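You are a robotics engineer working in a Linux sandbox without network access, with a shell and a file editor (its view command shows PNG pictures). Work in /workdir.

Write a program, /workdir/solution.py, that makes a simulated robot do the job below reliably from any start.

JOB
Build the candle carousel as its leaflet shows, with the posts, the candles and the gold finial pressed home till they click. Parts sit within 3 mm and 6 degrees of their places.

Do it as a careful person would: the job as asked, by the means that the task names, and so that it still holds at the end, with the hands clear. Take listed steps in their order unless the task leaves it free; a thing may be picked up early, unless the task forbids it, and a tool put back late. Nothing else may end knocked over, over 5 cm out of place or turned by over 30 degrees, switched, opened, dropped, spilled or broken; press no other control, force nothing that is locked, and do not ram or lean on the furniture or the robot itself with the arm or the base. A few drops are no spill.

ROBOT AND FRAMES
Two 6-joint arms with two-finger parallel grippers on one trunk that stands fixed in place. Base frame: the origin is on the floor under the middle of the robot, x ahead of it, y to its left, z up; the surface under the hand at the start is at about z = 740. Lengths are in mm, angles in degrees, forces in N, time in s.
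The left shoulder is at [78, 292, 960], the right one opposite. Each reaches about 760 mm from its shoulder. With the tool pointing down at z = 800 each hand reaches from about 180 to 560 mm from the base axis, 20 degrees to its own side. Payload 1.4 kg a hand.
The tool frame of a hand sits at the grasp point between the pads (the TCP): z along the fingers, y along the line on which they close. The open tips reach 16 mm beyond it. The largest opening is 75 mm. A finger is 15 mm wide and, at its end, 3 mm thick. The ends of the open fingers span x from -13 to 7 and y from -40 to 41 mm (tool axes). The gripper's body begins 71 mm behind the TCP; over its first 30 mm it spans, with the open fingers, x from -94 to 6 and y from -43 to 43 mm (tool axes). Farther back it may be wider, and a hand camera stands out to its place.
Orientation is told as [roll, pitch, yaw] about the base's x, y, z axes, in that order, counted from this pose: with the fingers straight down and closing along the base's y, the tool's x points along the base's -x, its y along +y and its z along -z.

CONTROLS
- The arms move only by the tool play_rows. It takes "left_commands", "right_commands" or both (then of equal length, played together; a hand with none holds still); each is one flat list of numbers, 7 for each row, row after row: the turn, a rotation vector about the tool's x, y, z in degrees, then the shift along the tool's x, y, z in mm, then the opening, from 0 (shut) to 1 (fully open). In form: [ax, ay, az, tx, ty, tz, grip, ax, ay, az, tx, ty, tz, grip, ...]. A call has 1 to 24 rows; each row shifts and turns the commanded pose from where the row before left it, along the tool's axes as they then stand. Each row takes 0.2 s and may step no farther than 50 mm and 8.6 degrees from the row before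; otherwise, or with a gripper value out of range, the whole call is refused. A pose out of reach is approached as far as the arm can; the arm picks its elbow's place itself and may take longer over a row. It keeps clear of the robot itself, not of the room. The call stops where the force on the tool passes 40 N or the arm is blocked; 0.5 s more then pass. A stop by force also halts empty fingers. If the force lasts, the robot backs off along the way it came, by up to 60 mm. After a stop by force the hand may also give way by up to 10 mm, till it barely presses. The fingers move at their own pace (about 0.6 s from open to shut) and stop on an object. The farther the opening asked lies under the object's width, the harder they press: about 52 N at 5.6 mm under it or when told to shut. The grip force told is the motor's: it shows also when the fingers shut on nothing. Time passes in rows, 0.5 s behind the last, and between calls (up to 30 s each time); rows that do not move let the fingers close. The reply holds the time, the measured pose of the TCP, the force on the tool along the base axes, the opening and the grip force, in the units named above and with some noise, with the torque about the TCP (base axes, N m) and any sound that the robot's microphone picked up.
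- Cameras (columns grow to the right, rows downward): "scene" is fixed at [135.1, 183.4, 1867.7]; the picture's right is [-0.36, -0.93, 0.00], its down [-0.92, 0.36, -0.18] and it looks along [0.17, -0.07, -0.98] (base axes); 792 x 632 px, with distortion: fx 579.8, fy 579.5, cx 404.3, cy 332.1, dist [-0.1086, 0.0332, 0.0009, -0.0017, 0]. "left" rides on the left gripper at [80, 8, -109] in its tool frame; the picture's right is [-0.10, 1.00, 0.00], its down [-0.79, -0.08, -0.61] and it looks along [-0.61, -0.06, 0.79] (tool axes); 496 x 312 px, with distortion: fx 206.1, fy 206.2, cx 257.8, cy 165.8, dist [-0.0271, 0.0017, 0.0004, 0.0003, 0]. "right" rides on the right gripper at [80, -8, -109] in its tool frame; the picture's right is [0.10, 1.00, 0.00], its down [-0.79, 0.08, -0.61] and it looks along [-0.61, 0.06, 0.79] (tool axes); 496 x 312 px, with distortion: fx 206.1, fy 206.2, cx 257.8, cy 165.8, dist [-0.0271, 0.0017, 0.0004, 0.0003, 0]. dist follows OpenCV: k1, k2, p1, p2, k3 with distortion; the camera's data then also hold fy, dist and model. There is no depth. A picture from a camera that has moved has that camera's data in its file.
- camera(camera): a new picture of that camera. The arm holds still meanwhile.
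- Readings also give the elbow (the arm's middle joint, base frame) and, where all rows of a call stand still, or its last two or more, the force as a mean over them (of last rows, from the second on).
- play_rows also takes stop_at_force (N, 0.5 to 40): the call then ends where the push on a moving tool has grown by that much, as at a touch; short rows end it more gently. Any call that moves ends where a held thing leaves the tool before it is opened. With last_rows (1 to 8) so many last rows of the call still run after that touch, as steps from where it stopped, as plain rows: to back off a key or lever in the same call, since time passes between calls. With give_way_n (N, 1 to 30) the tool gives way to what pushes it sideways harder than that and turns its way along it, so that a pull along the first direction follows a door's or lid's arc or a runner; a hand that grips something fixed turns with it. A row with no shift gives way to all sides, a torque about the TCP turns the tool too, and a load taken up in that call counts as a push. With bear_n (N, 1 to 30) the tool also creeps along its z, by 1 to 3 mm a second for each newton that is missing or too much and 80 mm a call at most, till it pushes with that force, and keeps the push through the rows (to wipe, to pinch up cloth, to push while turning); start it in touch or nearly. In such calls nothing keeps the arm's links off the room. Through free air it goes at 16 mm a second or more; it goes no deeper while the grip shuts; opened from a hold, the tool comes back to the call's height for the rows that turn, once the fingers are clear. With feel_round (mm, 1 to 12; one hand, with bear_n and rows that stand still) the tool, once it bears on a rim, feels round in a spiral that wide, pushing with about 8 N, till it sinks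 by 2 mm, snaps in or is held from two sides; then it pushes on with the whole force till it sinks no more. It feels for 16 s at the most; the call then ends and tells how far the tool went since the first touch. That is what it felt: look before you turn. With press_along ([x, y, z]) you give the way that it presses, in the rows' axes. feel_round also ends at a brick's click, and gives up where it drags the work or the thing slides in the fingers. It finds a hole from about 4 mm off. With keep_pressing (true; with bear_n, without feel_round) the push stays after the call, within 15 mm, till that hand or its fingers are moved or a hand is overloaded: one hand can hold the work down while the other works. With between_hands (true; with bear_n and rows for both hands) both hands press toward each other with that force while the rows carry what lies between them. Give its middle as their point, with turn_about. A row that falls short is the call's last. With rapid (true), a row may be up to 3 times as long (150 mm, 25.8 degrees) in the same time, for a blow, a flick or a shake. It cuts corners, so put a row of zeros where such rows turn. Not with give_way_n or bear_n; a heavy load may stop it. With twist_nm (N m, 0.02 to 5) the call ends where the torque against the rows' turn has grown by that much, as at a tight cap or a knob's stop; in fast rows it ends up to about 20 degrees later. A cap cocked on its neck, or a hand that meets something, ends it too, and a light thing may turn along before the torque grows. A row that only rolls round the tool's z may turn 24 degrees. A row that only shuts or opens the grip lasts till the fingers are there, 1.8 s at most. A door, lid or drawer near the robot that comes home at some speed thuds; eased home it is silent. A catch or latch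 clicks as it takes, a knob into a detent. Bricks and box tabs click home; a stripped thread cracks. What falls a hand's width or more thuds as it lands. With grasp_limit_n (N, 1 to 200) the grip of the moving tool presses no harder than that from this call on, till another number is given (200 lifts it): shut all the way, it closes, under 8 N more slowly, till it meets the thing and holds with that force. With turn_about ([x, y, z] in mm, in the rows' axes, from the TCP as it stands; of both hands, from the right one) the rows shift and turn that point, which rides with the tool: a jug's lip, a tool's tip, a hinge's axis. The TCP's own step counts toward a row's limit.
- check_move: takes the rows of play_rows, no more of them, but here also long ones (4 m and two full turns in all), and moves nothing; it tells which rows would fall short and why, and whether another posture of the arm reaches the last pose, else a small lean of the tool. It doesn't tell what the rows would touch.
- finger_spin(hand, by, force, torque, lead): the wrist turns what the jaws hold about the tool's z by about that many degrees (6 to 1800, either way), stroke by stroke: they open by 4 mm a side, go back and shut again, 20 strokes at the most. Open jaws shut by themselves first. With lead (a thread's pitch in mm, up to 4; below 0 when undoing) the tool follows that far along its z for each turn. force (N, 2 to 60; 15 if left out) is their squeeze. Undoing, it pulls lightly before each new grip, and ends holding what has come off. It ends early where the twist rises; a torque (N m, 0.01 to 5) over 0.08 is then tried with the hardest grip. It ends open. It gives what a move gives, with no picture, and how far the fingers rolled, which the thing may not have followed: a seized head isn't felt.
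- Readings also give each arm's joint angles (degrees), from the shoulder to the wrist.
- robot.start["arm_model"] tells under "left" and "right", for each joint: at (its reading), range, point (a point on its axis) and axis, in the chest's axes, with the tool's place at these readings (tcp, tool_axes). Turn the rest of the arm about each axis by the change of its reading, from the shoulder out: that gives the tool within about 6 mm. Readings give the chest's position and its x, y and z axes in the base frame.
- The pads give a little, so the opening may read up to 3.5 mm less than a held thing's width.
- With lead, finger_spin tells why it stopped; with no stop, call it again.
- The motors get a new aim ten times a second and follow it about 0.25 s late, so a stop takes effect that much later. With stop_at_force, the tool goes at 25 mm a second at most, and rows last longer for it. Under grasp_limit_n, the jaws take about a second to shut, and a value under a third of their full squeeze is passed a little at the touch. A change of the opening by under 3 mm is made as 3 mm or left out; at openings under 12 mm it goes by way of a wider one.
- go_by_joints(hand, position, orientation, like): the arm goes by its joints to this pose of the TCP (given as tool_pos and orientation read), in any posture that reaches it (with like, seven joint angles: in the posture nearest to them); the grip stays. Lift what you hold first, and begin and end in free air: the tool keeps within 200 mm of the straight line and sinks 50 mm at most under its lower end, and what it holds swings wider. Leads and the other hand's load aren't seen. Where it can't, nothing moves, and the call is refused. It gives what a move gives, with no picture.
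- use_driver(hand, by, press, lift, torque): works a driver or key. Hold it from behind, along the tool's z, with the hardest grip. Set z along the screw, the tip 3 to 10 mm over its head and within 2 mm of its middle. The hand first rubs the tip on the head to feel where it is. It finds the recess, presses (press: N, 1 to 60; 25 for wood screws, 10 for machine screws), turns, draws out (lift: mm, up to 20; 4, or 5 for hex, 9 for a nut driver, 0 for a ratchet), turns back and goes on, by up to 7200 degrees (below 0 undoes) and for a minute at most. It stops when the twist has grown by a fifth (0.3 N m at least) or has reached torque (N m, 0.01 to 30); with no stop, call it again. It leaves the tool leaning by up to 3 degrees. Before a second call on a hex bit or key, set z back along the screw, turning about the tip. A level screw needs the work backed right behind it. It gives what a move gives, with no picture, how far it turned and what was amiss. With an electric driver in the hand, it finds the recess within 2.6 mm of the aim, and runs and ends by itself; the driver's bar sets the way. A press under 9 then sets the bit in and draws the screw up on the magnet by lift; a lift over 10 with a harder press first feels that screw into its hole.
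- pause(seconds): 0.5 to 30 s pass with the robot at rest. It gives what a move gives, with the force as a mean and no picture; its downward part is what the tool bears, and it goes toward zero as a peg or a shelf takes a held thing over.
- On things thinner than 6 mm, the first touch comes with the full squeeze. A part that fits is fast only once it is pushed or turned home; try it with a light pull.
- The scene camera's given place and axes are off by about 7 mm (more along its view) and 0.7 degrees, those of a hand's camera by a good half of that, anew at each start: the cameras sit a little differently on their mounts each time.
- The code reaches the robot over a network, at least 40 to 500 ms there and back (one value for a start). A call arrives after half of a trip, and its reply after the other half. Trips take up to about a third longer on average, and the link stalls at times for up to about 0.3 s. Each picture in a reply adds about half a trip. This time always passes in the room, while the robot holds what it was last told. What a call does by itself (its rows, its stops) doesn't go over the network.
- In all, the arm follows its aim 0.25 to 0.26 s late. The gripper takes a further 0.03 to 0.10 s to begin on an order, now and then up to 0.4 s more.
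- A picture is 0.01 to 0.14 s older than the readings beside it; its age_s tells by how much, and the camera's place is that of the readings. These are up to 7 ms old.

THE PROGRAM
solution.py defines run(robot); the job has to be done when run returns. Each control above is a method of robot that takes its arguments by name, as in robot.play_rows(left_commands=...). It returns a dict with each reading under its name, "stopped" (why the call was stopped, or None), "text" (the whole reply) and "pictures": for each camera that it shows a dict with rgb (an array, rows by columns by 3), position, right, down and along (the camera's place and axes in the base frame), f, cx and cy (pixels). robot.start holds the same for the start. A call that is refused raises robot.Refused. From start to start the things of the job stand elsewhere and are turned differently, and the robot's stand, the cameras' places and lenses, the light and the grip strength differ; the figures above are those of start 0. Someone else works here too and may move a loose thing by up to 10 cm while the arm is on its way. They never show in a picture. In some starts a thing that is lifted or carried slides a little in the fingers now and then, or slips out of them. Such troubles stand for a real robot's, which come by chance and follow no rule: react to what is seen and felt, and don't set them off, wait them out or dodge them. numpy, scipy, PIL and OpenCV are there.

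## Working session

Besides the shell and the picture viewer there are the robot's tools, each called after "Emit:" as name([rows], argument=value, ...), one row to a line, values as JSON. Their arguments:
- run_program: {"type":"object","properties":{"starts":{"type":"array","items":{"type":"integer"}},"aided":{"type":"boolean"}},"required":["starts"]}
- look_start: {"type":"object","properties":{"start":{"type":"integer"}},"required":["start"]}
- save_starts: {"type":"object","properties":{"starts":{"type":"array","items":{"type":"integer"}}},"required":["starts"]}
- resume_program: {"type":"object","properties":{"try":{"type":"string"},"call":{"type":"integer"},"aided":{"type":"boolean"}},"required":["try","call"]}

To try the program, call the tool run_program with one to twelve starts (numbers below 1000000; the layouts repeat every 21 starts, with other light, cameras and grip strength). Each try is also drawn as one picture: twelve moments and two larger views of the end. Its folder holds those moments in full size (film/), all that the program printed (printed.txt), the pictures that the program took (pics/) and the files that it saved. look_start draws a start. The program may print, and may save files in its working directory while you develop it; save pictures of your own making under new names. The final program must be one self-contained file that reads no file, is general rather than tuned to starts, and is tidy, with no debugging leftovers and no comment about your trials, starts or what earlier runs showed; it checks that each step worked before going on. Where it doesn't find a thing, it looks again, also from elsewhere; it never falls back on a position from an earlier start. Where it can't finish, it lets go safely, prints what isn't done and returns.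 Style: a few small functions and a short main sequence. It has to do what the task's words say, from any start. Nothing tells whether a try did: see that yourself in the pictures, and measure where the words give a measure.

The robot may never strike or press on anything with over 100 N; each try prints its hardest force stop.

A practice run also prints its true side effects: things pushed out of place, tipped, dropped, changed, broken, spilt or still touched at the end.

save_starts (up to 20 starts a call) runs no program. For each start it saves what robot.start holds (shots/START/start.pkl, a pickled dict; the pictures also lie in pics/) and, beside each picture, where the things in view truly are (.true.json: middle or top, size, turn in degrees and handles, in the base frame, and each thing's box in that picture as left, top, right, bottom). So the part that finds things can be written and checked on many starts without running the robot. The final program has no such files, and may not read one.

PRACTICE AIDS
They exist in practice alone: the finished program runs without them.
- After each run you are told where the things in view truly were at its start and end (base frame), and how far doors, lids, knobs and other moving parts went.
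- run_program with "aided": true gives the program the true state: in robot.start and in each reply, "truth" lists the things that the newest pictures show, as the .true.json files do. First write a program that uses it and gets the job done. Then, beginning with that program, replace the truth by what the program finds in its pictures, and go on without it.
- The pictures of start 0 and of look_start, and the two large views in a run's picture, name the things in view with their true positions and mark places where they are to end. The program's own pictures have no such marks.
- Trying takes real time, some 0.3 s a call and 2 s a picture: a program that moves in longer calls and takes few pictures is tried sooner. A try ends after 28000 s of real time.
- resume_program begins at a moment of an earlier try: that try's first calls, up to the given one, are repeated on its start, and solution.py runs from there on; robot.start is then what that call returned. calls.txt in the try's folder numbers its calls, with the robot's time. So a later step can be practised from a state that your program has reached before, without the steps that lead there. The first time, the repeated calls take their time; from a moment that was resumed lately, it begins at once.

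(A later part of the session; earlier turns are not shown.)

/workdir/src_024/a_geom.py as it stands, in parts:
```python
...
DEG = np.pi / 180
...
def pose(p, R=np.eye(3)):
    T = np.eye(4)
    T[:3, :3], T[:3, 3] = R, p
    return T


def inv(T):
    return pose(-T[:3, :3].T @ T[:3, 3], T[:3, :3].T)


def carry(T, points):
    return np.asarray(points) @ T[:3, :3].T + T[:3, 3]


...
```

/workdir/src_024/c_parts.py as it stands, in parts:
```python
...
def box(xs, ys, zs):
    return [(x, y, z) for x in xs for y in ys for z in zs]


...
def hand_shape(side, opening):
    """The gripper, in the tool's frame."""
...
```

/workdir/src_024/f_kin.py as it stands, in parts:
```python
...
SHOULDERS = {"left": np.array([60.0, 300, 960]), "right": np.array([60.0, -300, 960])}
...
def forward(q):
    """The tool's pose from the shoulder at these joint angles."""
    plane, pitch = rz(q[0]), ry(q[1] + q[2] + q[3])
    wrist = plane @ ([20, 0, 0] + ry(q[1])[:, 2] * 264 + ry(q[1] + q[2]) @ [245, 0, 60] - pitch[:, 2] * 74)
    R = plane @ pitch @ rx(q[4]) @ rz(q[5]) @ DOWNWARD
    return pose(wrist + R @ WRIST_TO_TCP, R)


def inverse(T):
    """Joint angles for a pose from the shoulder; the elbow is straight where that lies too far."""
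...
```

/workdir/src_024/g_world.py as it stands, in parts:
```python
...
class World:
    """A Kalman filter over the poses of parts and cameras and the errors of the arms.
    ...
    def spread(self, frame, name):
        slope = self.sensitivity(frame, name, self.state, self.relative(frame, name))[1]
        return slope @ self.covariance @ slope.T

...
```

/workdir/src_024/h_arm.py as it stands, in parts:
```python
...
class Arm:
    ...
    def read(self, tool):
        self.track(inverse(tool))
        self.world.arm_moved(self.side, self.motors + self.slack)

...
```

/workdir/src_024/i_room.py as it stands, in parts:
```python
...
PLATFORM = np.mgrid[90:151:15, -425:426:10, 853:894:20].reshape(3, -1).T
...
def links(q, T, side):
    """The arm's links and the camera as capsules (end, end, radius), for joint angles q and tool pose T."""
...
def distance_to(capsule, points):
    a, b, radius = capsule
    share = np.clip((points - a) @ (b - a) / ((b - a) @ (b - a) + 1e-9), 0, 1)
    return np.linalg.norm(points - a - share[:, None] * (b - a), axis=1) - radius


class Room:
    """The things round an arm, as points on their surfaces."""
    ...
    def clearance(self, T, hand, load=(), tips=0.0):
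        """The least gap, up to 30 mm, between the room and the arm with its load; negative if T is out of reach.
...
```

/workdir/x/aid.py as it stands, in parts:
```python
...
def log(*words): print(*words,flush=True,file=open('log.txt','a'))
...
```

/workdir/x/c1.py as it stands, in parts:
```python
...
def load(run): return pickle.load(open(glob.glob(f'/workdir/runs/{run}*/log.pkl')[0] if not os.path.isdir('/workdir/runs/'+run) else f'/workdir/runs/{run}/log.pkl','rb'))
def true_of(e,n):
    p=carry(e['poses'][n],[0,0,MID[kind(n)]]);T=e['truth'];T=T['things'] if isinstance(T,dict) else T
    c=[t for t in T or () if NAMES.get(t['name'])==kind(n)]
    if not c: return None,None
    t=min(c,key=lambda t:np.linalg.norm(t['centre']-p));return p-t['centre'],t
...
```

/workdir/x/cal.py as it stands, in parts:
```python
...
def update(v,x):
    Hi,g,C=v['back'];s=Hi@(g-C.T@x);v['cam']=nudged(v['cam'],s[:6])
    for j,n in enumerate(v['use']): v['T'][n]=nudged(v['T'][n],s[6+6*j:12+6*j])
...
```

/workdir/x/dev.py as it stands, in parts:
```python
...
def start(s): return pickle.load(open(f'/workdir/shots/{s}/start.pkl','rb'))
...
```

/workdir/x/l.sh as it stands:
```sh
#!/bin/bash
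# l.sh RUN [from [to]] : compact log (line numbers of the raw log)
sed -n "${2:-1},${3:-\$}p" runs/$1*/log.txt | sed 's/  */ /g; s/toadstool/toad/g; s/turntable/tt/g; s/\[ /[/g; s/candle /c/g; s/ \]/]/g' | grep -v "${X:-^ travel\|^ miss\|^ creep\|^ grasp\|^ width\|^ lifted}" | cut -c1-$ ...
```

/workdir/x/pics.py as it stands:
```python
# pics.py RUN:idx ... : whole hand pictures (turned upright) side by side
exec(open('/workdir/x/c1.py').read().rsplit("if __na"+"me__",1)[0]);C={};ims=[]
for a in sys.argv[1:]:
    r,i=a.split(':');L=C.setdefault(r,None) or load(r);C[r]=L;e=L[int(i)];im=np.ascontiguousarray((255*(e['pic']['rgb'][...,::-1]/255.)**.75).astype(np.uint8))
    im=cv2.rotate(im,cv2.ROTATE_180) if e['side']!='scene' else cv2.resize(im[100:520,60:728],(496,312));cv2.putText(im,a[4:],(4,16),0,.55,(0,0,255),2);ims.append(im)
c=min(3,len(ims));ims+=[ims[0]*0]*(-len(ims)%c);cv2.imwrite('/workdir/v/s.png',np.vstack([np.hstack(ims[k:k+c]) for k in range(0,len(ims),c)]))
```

View /workdir/v/s.png

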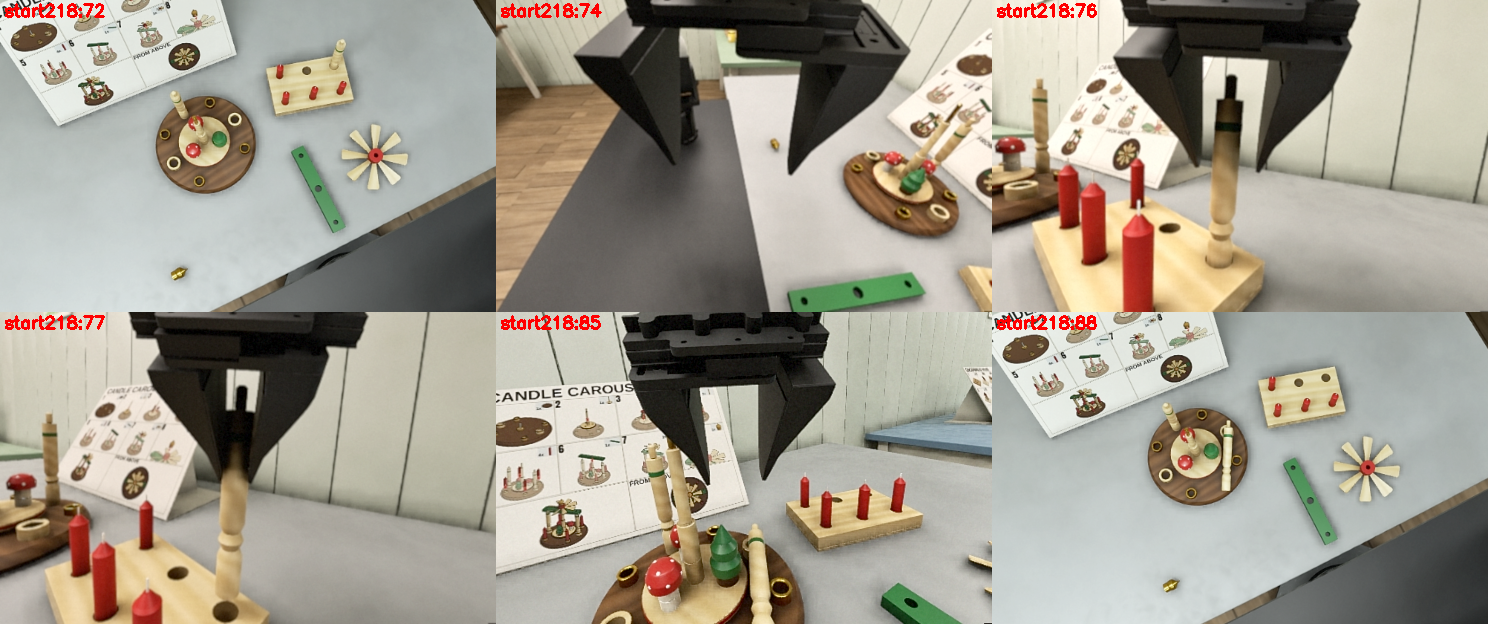

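```bash
cd /workdir && cat > x/c8.py <<'E'
# c8.py RUN first last [step]: base belief minus truth (x,y,yaw) and its doubt
exec(open('/workdir/x/t8.py').read().split("if __name__=='__main__':\n    W=")[0])
np.set_printoptions(precision=1,suppress=True,linewidth=170)
L=load(sys.argv[1]);W=World(start(0))
for i in range(int(sys.argv[2]),int(sys.argv[3])+1,int(sys.argv[4]) if len(sys.argv)>4 else 1):
    e=L[i]
    if 'base' not in e['poses']: continue
    d,t=true_of(e,'base');P=e['poses']['base'];vars(W).update(pickle.loads(L[i+1]['before'])[0])
    if t: print(i,e['tag'],e['side'],d,'yaw err %.1f'%((np.arctan2(P[1,0],P[0,0])/DEG-t['yaw'])%180-90),'sd',np.sqrt(np.diag(W.spread(None,'base')))[[0,1,5]]*[1,1,1/DEG] if 'base' in W.parent else '')
E
python3 x/c8.py 024_start218 3 20; python3 x/c8.py 024_start218 24 90 6; W=170 X='^ miss\|^ creep\|^ travel' x/l.sh 024_start218 54 104
```

```text
3 survey right [0.8 1.  0.1] yaw err -89.2 sd [7.  6.6 0.6]
4 survey right [1.1 1.  0. ] yaw err -89.3 sd [6.9 6.6 0.5]
5 survey scene [1.2 0.7 0.1] yaw err -89.2 sd [6.8 6.5 0.5]
6 look left [1.9 0.6 0.1] yaw err -89.3 sd [6.8 6.5 0.5]
7 look left [1.8 0.4 0.1] yaw err -89.2 sd [5. 5. 6.]
8 look left [3.  0.4 0.3] yaw err -69.9 sd [5. 5. 6.]
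9 look left [3.  0.4 0.3] yaw err -69.9 sd [5. 5. 6.]
10 look left [3.  0.4 0.3] yaw err -69.9 sd [5. 5. 6.]
11 look left [3.  0.4 0.3] yaw err -69.9 sd [5. 5. 6.]
12 look left [ 2.6 -0.8  0.4] yaw err -61.5 sd [4.  3.9 0.8]
13 look left [ 2.7 -1.   0.4] yaw err -57.4 sd [4.1 4.  0.5]
14 look left [ 3.  -1.   0.4] yaw err -56.7 sd [4.1 4.  0.5]
15 look left [ 3.  -1.   0.4] yaw err -56.7 sd [4.1 4.  0.5]
16 survey left [ 2.9 -0.7  0.4] yaw err -56.4 sd [4.1 4.  0.4]
17 survey scene [ 2.8 -1.   0.4] yaw err -3.8 sd [4.1 3.9 0.5]
18 look left [ 2.7 -1.   0.4] yaw err -3.7 sd [4.1 3.9 0.4]
19 look left [ 2.6 -1.   0.4] yaw err -3.7 sd [4.1 3.9 0.4]
20 look left [ 2.5 -1.   0.5] yaw err -3.6 sd [4.1 3.9 0.4]
24 look right [ 2.6 -1.   0.5] yaw err -3.7 sd [4.1 3.9 0.4]
30 look right [ 3.  -0.8  0.5] yaw err 3.7 sd [4.1 4.  0.5]
36 look left [ 2.8 -0.8  0.5] yaw err 3.8 sd [4.1 3.9 0.4]
42 look left [ 3.  -0.9  0.5] yaw err 3.8 sd [4.1 3.9 0.4]
48 look left [ 2.7 -1.   0.6] yaw err -3.5 sd [4.1 3.9 0.4]
54 look left [ 2.8 -1.2  0.6] yaw err -3.6 sd [4.1 3.9 0.4]
60 look left [ 3.  -1.1  0.6] yaw err 3.6 sd [4.1 3.9 0.4]
66 look left [ 3.  -1.1  0.7] yaw err 3.9 sd [4.1 3.9 0.4]
72 survey scene [ 2.8 -0.6  0.6] yaw err -3.6 sd [1.1 1.2 0.3]
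78 look right [ 2.9 -0.8  0. ] yaw err 3.8 sd [1.2 1.2 0.4]
84 look left [ 2.8 -0.7  0.3] yaw err 3.9 sd [1.1 1.2 0.3]
90 look left [ 2.7 -1.9  0.4] yaw err -3.0 sd [1.2 1.4 0.4]
move base [0. 0. 0. -0. -0. 22.]
 look 6 base 0.89 4.7/0.8
 look 7 base 0.93 1.0/0.2
 grasp err [0.64 -0.62 -1.94]
 dragged [1.78 -0.35 1.17 -0.37 -0.11 -0.64] [0.6, -0.5, -4.4] 5.2
 look 8 base 0.40 0.0/0.0
tt 110 left 20 t 112.2
 look 9 tt 0.76 1.9/2.1
 look 10 tt 0.75 1.4/1.4
 grasp err [-1.79 -0.25 -4.21]
 grasp err [-2.56 -0.41 -2.07]
 grasp err [-1.32 -0.19 -0.16]
 width 10.8 58.2 
 lifted 10.8 askew 0 
 look 11 tt 0.75 0.5/0.5
 in hand [-0.63 0.45 -0.22 -0.29 -0.45 -0.07]
 try tt (0, 0) 74
 look 12 base 0.45 3.0/1.3, tt 0.67 0.2/0.2
 hover [0.32 -0.17 38.2] tilt 0.5 F [6. -0. 1.] t 137.1 
 look 13 base 0.52 0.4/0.2, tt 0.67 0.1/0.1
 look 14 base 0.55 0.4/0.3, tt 0.67 0.0/0.0
 drop [-1.07 -0.3 30.9] tilt 0.1 F [-2. 1. 0.] t 145.4 
 sink [-1.27 -0.15 23.36] tilt 0.1 F [-1. 1. 1.] t 147.6 
 sink [-1.12 0.04 -1.31] tilt 0.1 F [1. 0. 3.] t 150.7 
 look 15 base 0.34 0.0/0.0, tt 0.64 0.0/0.0
TROUBLE the base is not where it was 
 survey left 16 base 0.49, block 0.97, post 1 0.88, post 2 0.91, c1 0.94, c2 0.97, c3 1.00, c4 1.00, tt 0.65
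 survey scene 17 base 0.67, block 0.92, fan 0.96, bridge 0.99, toad 1 1.00, toad 2 0.80, tree 0.91, finial 0.86, post 1 0.68, post 2 0.58, c1 0.84, c2 0.79, c3 0.81, c4 0
 spin of base 52 0.75 next 0.71
 try tt (0, 0) 74
 look 18 base 0.86 0.4/0.1, tt 0.67 0.0/0.0
 hover [-1.27 0.66 38.41] tilt 0.4 F [4. -1. 1.] t 166.3 
 look 19 base 0.75 0.7/0.0, tt 0.65 0.0/0.0
```

```bash
cd /workdir && sed -i "s/-t\['yaw'\])%180-90)/-t['yaw']+90)%180-90)/" x/c8.py; grep -H -A6 "^move base" runs/02[234]_*/log.txt | grep "move base\|dragged" | sed 's/runs.//; s/.log.txt.//; s/  */ /g' | cut -c1-120 | head -50; echo; W=170 X='^ miss\|^ creep\|^ travel\|^ grasp\|^ look\|^ sink\|^ drop' x/l.sh 024_start206 | grep -n "move base\|TROUBLE\|^c[1-4]\|try c\|spin of base" | head -14
```

```text
022_start15move base [-20. -20. 0. 0. 0. 0.]
022_start15move base [ 0. -20. 0. 0. 0. 0.]
022_start17move base [ 0. 0. 0. 0. -0. -22.]
022_start17 dragged [ 0.12 0.71 0.48 -0.02 -0.17 0.61] [-4.0, -3.4, -3.5] 5.5
022_start17move base [ 0. -20. 0. 0. 0. 0.]
022_start17move base [-20. 0. 0. 0. 0. 0.]
022_start17 dragged [ 2.15 0.09 1.49 0.09 -0.14 -0.13] [5.9, 2.0, -3.7] 5.7
022_start29move base [ 0. -20. 0. 0. 0. 0.]
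023_start19move base [-20. -20. 0. 0. 0. 0.]
023_start28move base [-20. -20. 0. 0. 0. 0.]
023_start37move base [-20. 0. 0. 0. 0. 0.]
023_start41move base [-20. 0. 0. 0. 0. 0.]
023_start41move base [ 0. -20. 0. 0. 0. 0.]
023_start41 dragged [-0.85 -0.91 0.29 0.17 0.22 -0.04] [-4.2, 3.2, -3.1] 5.2
023_start43move base [-20. 0. 0. 0. 0. 0.]
023_start50move base [ 0. 0. 0. 0. -0. 22.]
023_start78move base [-20. 0. 0. 0. 0. 0.]
024_start204move base [-20. 0. 0. 0. 0. 0.]
024_start204move base [-20. 0. 0. 0. 0. 0.]
024_start205move base [-20. 0. 0. 0. 0. 0.]
024_start206move base [-20. 0. 0. -0. -0. -22.]
024_start208move base [-20. -20. 0. 0. 0. 0.]
024_start217move base [-20. 0. 0. 0. 0. 0.]
024_start218move base [ 0. 0. 0. -0. -0. 22.]

17: spin of base 0 0.70 next 0.18
34: spin of base 0 0.70 next 0.19
44: spin of base 0 0.70 next 0.19
45:move base [-20. 0. 0. -0. -0. -22.]
52:TROUBLE the base is not where it was 
55: spin of base 15 0.70 next 0.20
127:c1 90 right 60 t 472.3
131: try c1 (0, 0) 54
134: try c1 (0, 0) 53
137: try c1 (-2.2, 0) 52
140: try c1 (2.2, 0) 51
143: try c1 (0, 0) 50
148:TROUBLE no hand can press the c1 
153:TROUBLE no hand can press the c1 
```

```bash
cd /workdir && n=$(grep -n "^finial" runs/024_start214/log.txt | head -1 | cut -d: -f1); W=210 X='^ survey\|^ ASTRAY' x/l.sh 024_start214 $n $((n+66))
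```

```text
finial 82 left 84 t 794.5
 travel left 1 err [-1.18 1.36 -0.23] t 800.7 
 look 133 finial 0.85 0.6/0.3
 travel left 1 err [4.23 4.84 46.3] t 803.0 left hand out of reach, approached as far as the arm can: row 8 (row 8: the arm would meet the robot's body; short by 5.0 mm and 0.0 degrees)
TROUBLE the left hand did not arrive 
 travel left 1 err [-0.78 -0.03 -1.57] t 814.0 
 search finial 0.91 None [255.71 362.27 751.26]
finial 78 left 56 t 814.0
 travel left 1 err [-2.42 -8.16 0.33] t 819.1 left hand out of reach, approached as far as the arm can: row 12 (row 12: the arm would meet the robot's body; short by 2.0 mm and 7.0 degrees)
 look 138 finial 0.93 0.8/0.4
 travel left 1 err [-1.68 -3.52 14.07] t 822.1 left hand out of reach, approached as far as the arm can: row 7 (row 7: the arm would meet the robot's body; short by 4.0 mm and 2.0 degrees)
 look 139 finial 0.95 0.3/0.1
 grasp err [1.44 3.51 -14.12]
 grasp err [0.94 3.24 -13.89]
 grasp err [1.39 2.61 -12.71]
 grasp err [0.9 0.33 -8.88]
TROUBLE the fingers did not get round the finial 
 travel left 1 err [0.06 -1.37 -0.87] t 837.1 
 travel left 1 err [0.36 -1.8 -2.2] t 844.6 
 search finial 0.91 None [255.72 361.99 750.88]
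finial 77 left 62 t 844.6
 travel left 1 err [-1.2 -7.25 1.36] t 851.3 left hand out of reach, approached as far as the arm can: row 20 (row 20: the arm would meet the robot's body; short by 1.0 mm and 4.0 degrees)
 look 144 finial 0.93 0.5/0.3
 travel left 1 err [-0.67 -2.55 15.35] t 854.2 left hand out of reach, approached as far as the arm can: row 7 (row 7: the arm would meet the robot's body; short by 4.0 mm and 2.0 degrees)
 look 145 finial 0.97 0.9/0.2
 grasp err [0.71 3.05 -15.58]
 grasp err [0.97 2.61 -14.76]
 grasp err [0.18 -0.01 -7.7]
 grasp err [-0.01 0.37 -8.13]
TROUBLE the fingers did not get round the finial 
 travel left 1 err [33.28 17.32 33.29] t 872.8 
TROUBLE the left hand did not arrive 
 travel left 1 err [33.19 18.82 33.01] t 876.0 
TROUBLE the left hand did not arrive 
 travel left 1 err [32.92 18.73 30.97] t 878.9 
TROUBLE the left hand did not arrive 
 travel left 1 err [32.82 18.93 31.37] t 881.8 
TROUBLE the left hand did not arrive 
 travel left 1 err [32.58 19.11 33.9] t 884.8 
TROUBLE the left hand did not arrive 
 travel left 1 err [31.98 19.12 32.76] t 887.7 
TROUBLE the left hand did not arrive 
 travel left 1 err [30.87 18.53 32.14] t 890.6 
TROUBLE the left hand did not arrive 
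```

```bash
cd /workdir && cat > x/t15.py <<'E'
exec(open('/workdir/x/t8.py').read().split("if __name__=='__main__':\n    W=")[0])
np.set_printoptions(precision=1,suppress=True,linewidth=170)
L=load('024_start214');W=World(start(0))
for i in (133,134,138,139,144,145,146,148,150,152,154):
    e=L[i];Wv,A,_=pickle.loads(e['before']);vars(W).update(Wv);a=A['left'];T=W.pose('left');room=Room(W,'left');N=pose(SHOULDERS['left'])@forward(a['motors'])
    print(i,e['tag'],e['side'],'q',a['motors']/DEG,'aim-m',(inverse(a['aim'])-a['motors'])/DEG,'tcp',T[:3,3],'read',N[:3,3],'clear %.0f'%room.clearance(T,hand_shape('left',42)))
print(W.pose('left shoulder')[:3,3],W.state[W.rows['left offsets']]/DEG)
E
python3 x/t15.py; grep -h "robot's body" runs/02[1-4]_*/log.txt | grep -c travel;  grep -l "robot's body" runs/02[1-4]_*/log.txt | tr '\n' ' '; python3 x/pics.py 024_start214:134 024_start214:139 024_start214:147 024_start214:149
```

```text
133 look left q [ 28.3 -10.1  54.2 -42.5   3.6 101. ] aim-m [ 0.1 -0.2  0.1  0.6  0.1  0.6] tcp [254.8 362.8 850.2] read [245.2 362.4 849.4] clear 24
134 survey left q [ 28.9 -11.1  51.  -38.4   3.3 100.4] aim-m [-0.1 -0.3 -0.7  0.5 -0.2  0. ] tcp [258.2 366.8 866.1] read [248.9 365.9 865.2] clear 30
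138 look left q [ 42.8  14.9  53.7 -59.1 -17.3  52.6] aim-m [ 0.1  0.1  0.  -0.1 -0.1 -0. ] tcp [251.2 357.8 795.4] read [240.9 354.5 794. ] clear 18
139 look left q [ 47.3  21.3  56.  -66.2 -20.2  60.2] aim-m [ 0.1  0.1 -0.   0.1 -0.1 -0. ] tcp [251.3 362.4 773.6] read [240.5 358.1 771.6] clear 6
144 look left q [ 40.2  11.7  55.2 -60.1 -13.7  57. ] aim-m [-0.   0.   0.  -0.  -0.1  0.1] tcp [252.7 357.6 796.3] read [241.7 355.1 794.4] clear 19
145 look left q [ 44.   17.2  57.8 -67.5 -16.   64.7] aim-m [ 0.1  0.   0.  -0.  -0.1 -0. ] tcp [253.1 362.5 775. ] read [241.8 358.7 772.5] clear 6
146 survey left q [ 39.6   1.6  51.3 -47.2 -13.2  60.8] aim-m [ 4.3  3.   1.9 -4.3 -2.6  4.7] tcp [256.1 358.6 843.2] read [246.2 356.1 841. ] clear 30
148 survey left q [ 97.2   0.7  -7.1 -11.7   1.3  -2.4] aim-m [ 7.3 -1.3  8.  -3.1  1.7  2.2] tcp [  18.3  599.5 1068.2] read [  17.8  590.1 1068.7] clear 30
150 survey left q [ 97.2   0.7  -6.7 -12.    1.5  -2.2] aim-m [ 7.3 -1.4  7.6 -2.8  1.7  2.1] tcp [  17.9  599.6 1066.6] read [  17.3  590.2 1067.2] clear 30
152 survey left q [ 97.2   0.8  -7.  -11.8   1.6  -2.2] aim-m [ 7.3 -1.6  8.  -3.   1.8  2.1] tcp [  17.   599.7 1067.7] read [  16.6  590.2 1068.4] clear 30
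154 survey left q [ 97.1   0.7  -7.  -11.8   1.9  -2.2] aim-m [ 7.4 -1.6  7.9 -3.   1.8  2.1] tcp [  17.3  599.4 1067.9] read [  16.7  589.9 1068.5] clear 30
[ 60.6 302.6 957.7] [ 0.3 -0.2 -0.4 -1.7 -1.5  0.9]
12
runs/021_start15/log.txt runs/021_start16/log.txt runs/023_start19/log.txt runs/023_start25/log.txt runs/024_start205/log.txt runs/024_start214/log.txt 
```

View /workdir/runs/024_start214/film/11_936s.png

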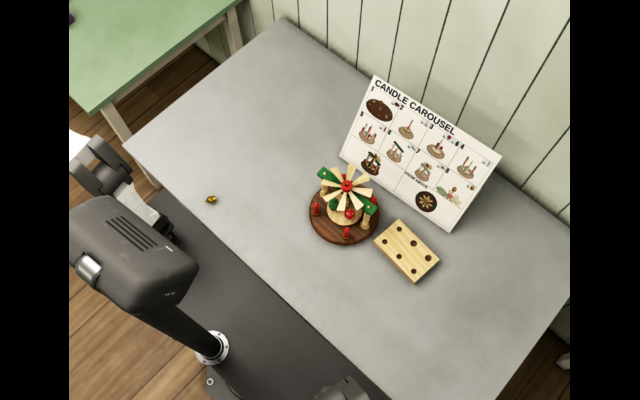

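```bash
cd /workdir && n=$(grep -n "^finial 77" runs/024_start214/log.txt | head -1 | cut -d: -f1); W=200 X='^ survey' x/l.sh 024_start214 $((n+3)) $((n+16)); grep -n " 85[4-9]\.\| 86[0-9]\.\| 87[0-3]\." runs/024_start214/calls.txt | cut -d: -f2- | tr '\n' ';'; echo; cat > x/t16.py <<'E'
# where the robot refused because of its body: my clearance to the platform there, by arm part
exec(open('/workdir/x/t8.py').read().split("if __name__=='__main__':\n    W=")[0])
np.set_printoptions(precision=0,suppress=True,linewidth=170)
for run,ids in (('024_start214',(138,139,144,145)),):
    L=load(run)
    for i in ids:
        A=pickle.loads(L[i]['before'])[1];side=L[i]['side'];q=A[side]['motors'];T=pose(SHOULDERS[side])@forward(q);hand=hand_shape(side,42)
        near=carry(inv(T),PLATFORM);print(i,'hulls',np.array([(near@p[:,:3].T+p[:,3]).max(1).min() for p,_ in hand.hulls]),'caps',np.array([distance_to(c,PLATFORM).min() for c in links(q,T,side)]),'cam',carry(T,[87,8,-119]),'body',carry(T,box((-94,6),(-43,43),(-101,))).round()[:,[0,2]].tolist())
E
python3 x/t16.py
```

```text
 look 144 finial 0.93 0.5/0.3
 ASTRAY None left hand out of reach, approached as far as the arm can: row 7 (row 7: the arm would meet the robot's body; short by 4.0 mm and 2.0 degrees)
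 travel left 1 err [-0.67 -2.55 15.35] t 854.2 left hand out of reach, approached as far as the arm can: row 7 (row 7: the arm would meet the robot's body; short by 4.0 mm and 2.0 degrees)
 look 145 finial 0.97 0.9/0.2
 grasp err [0.71 3.05 -15.58]
 grasp err [0.97 2.61 -14.76]
 grasp err [0.18 -0.01 -7.7]
 grasp err [-0.01 0.37 -8.13]
TROUBLE the fingers did not get round the finial 
 travel left 1 err [33.28 17.32 33.29] t 872.8 
TROUBLE the left hand did not arrive 
 travel left 1 err [33.19 18.82 33.01] t 876.0 
472 854.2 s play_rows;473 855.0 s go_by_joints;474 855.0 s camera;475 857.3 s play_rows;476 859.7 s play_rows;477 862.0 s play_rows;478 863.0 s play_rows;479 867.0 s play_rows;480 867.0 s camera;481 872.8 s play_rows;482 873.8 s play_rows;483 873.9 s camera;
138 hulls [98. 98. 98. 98. 52. 29. 34. 32. 56. 34. 46.] caps [43. 43. 97. 67. 72.] cam [232. 311. 935.] body [[265.0, 860.0], [180.0, 856.0], [275.0, 893.0], [190.0, 889.0]]
139 hulls [91. 84. 84. 84. 59. 32. 33. 29. 42. 20. 32.] caps [22. 22. 69. 72. 59.] cam [244. 324. 915.] body [[239.0, 828.0], [158.0, 828.0], [270.0, 867.0], [189.0, 867.0]]
144 hulls [99. 99. 99. 99. 54. 30. 34. 32. 57. 35. 47.] caps [ 48.  48. 102.  71.  77.] cam [237. 301. 932.] body [[265.0, 868.0], [180.0, 866.0], [278.0, 895.0], [193.0, 892.0]]
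145 hulls [89. 85. 85. 85. 61. 33. 33. 28. 43. 21. 33.] caps [25. 25. 74. 77. 64.] cam [250. 312. 912.] body [[242.0, 840.0], [161.0, 840.0], [274.0, 870.0], [193.0, 871.0]]
```

```bash
cd /workdir && cat > x/t17.py <<'E'
exec(open('/workdir/x/t8.py').read().split("if __name__=='__main__':\n    W=")[0])
import re
np.set_printoptions(precision=0,suppress=True,linewidth=170)
rows=[]
for r in sorted(glob.glob('/workdir/runs/02[1-4]_*')):
    try: L=pickle.load(open(r+'/log.pkl','rb'))
    except Exception: continue
    txt=open(r+'/log.txt').read().split('\n');bad=set()
    for k,l in enumerate(txt):
        if "robot's body" in l and 'travel' in l and (m:=re.match(r'\s+look (\d+)',txt[k+1])): bad.add(int(m[1]))
    for i,e in enumerate(L):
        if e['side']=='scene': continue
        a=pickle.loads(e['before'])[1][e['side']];q=a['motors'];T=pose(SHOULDERS[e['side']])@forward(q);hand=hand_shape(e['side'],42)
        if T[0,3]>420 or T[0,3]<150: continue
        near=carry(inv(T),PLATFORM);h=np.array([(near@p[:,:3].T+p[:,3]).max(1).min() for p,_ in hand.hulls]);c=np.array([distance_to(c,PLATFORM).min() for c in links(q,T,e['side'])])
        rows.append((min(h[9:].min(),c.min()),r[-11:],i,i in bad,h[9:],c,T[:3,3],q/DEG))
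rows.sort(key=lambda r:r[0])
for r in rows[:16]+[r for r in rows[16:] if r[3]]: print(r[1],r[2],'BAD' if r[3] else 'ok ',*r[4:])
E
python3 x/t17.py
```

```text
021_start16 146 ok  [10. 28.] [ 75.  75. 138. 159. 105.] [269.   4. 841.] [-67.  33.   7. -36.  12. -66.]
24_start205 134 ok  [10. 25.] [ 72.  72. 135. 157. 103.] [268.   7. 838.] [-67.  33.   8. -37.  12. -67.]
022_start24 141 ok  [73. 92.] [128. 128. 164.  11.  28.] [231. 250. 766.] [ -8.  28.  42. -53.  -4.  20.]
/021_start4 127 ok  [78. 87.] [77. 77. 92. 11. 28.] [327. 205. 806.] [ -28.    1.   67. -105.   19.   21.]
/021_start4 115 ok  [77. 90.] [79. 79. 94. 12. 29.] [328. 206. 807.] [ -27.    0.   67. -105.   19.   21.]
/021_start4 103 ok  [76. 92.] [81. 81. 96. 12. 29.] [329. 205. 809.] [ -28.    0.   66. -104.   20.   22.]
24_start215 112 ok  [78. 96.] [117. 117. 153.  13.  30.] [ 314. -372.  845.] [-25.  -7.  56. -74.  24.  40.]
022_start24 14 ok  [19. 35.] [ 73.  73. 111.  13.  30.] [232. 262. 848.] [ 73.  47. -11. -82.  -0.  -5.]
022_start26 101 ok  [62. 80.] [ 94.  94. 123.  13.  30.] [ 313. -373.  812.] [-25.  -1.  61. -84.  24.  41.]
24_start215 114 ok  [65. 81.] [ 96.  96. 125.  14.  31.] [ 314. -371.  813.] [-25.  -1.  60. -84.  24.  40.]
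022_start26 99 ok  [78. 94.] [117. 117. 153.  14.  31.] [ 314. -373.  845.] [-25.  -7.  56. -74.  24.  41.]
022_start13 30 ok  [37. 55.] [ 81.  81. 112.  14.  31.] [279. -92. 857.] [ -64.   19.   35. -102.   10.   10.]
022_start26 22 ok  [15. 30.] [ 70.  70. 110.  14.  31.] [227. 135. 845.] [ 68.  24.  27. -95.   3.   2.]
023_start25 128 ok  [15. 27.] [23. 23. 78. 83. 55.] [242. 360. 790.] [ 50.  19.  55. -60. -23.  63.]
/021_start4 139 ok  [81. 87.] [76. 76. 89. 15. 32.] [330. 205. 803.] [ -28.    2.   67. -107.   20.   21.]
023_start25 14 ok  [18. 34.] [ 70.  70. 108.  16.  33.] [235. 208. 845.] [ 71.  37.   8. -90.  -1.  -2.]
023_start25 127 BAD [22. 25.] [16. 16. 51. 72. 53.] [240. 357. 755.] [ 50.  28.  56. -70. -23.  62.]
021_start15 145 BAD [65. 59.] [60. 60. 89. 20. 36.] [325. -20. 794.] [ 57.  25.  38. -90. -36. -56.]
24_start214 139 BAD [20. 32.] [22. 22. 69. 72. 59.] [240. 358. 772.] [ 47.  21.  56. -66. -20.  60.]
023_start19 107 BAD [20. 34.] [49. 49. 88. 73. 71.] [221.  73. 775.] [-49.  13.  54. -85. -21. -46.]
24_start214 145 BAD [21. 33.] [25. 25. 74. 77. 64.] [242. 359. 772.] [ 44.  17.  58. -67. -16.  65.]
24_start214 138 BAD [34. 46.] [43. 43. 97. 67. 72.] [241. 354. 794.] [ 43.  15.  54. -59. -17.  53.]
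023_start25 126 BAD [34. 46.] [40. 40. 90. 64. 71.] [241. 352. 786.] [ 43.  19.  53. -60. -19.  52.]
24_start214 144 BAD [35. 47.] [ 48.  48. 102.  71.  77.] [242. 355. 794.] [ 40.  12.  55. -60. -14.  57.]
```

```bash
cd /workdir && ls && wc -l src/*.py
```

```text
build.py
final.py
mk.py
mont.py
pics
runs
shots
solution.py
src
src_020
src_021
src_021pre
src_022
src_023
src_024
start0
tab.py
v
x
    81 src/a_geom.py
   103 src/b_shape.py
    83 src/c_parts.py
   159 src/d_vision.py
    61 src/e_fit.py
    69 src/f_kin.py
   220 src/g_world.py
   161 src/h_arm.py
   118 src/i_room.py
   228 src/j_plan.py
   197 src/k_find.py
   184 src/l_shop.py
   149 src/m_work.py
   177 src/n_seat.py
   242 src/o_build.py
  2232 total
```

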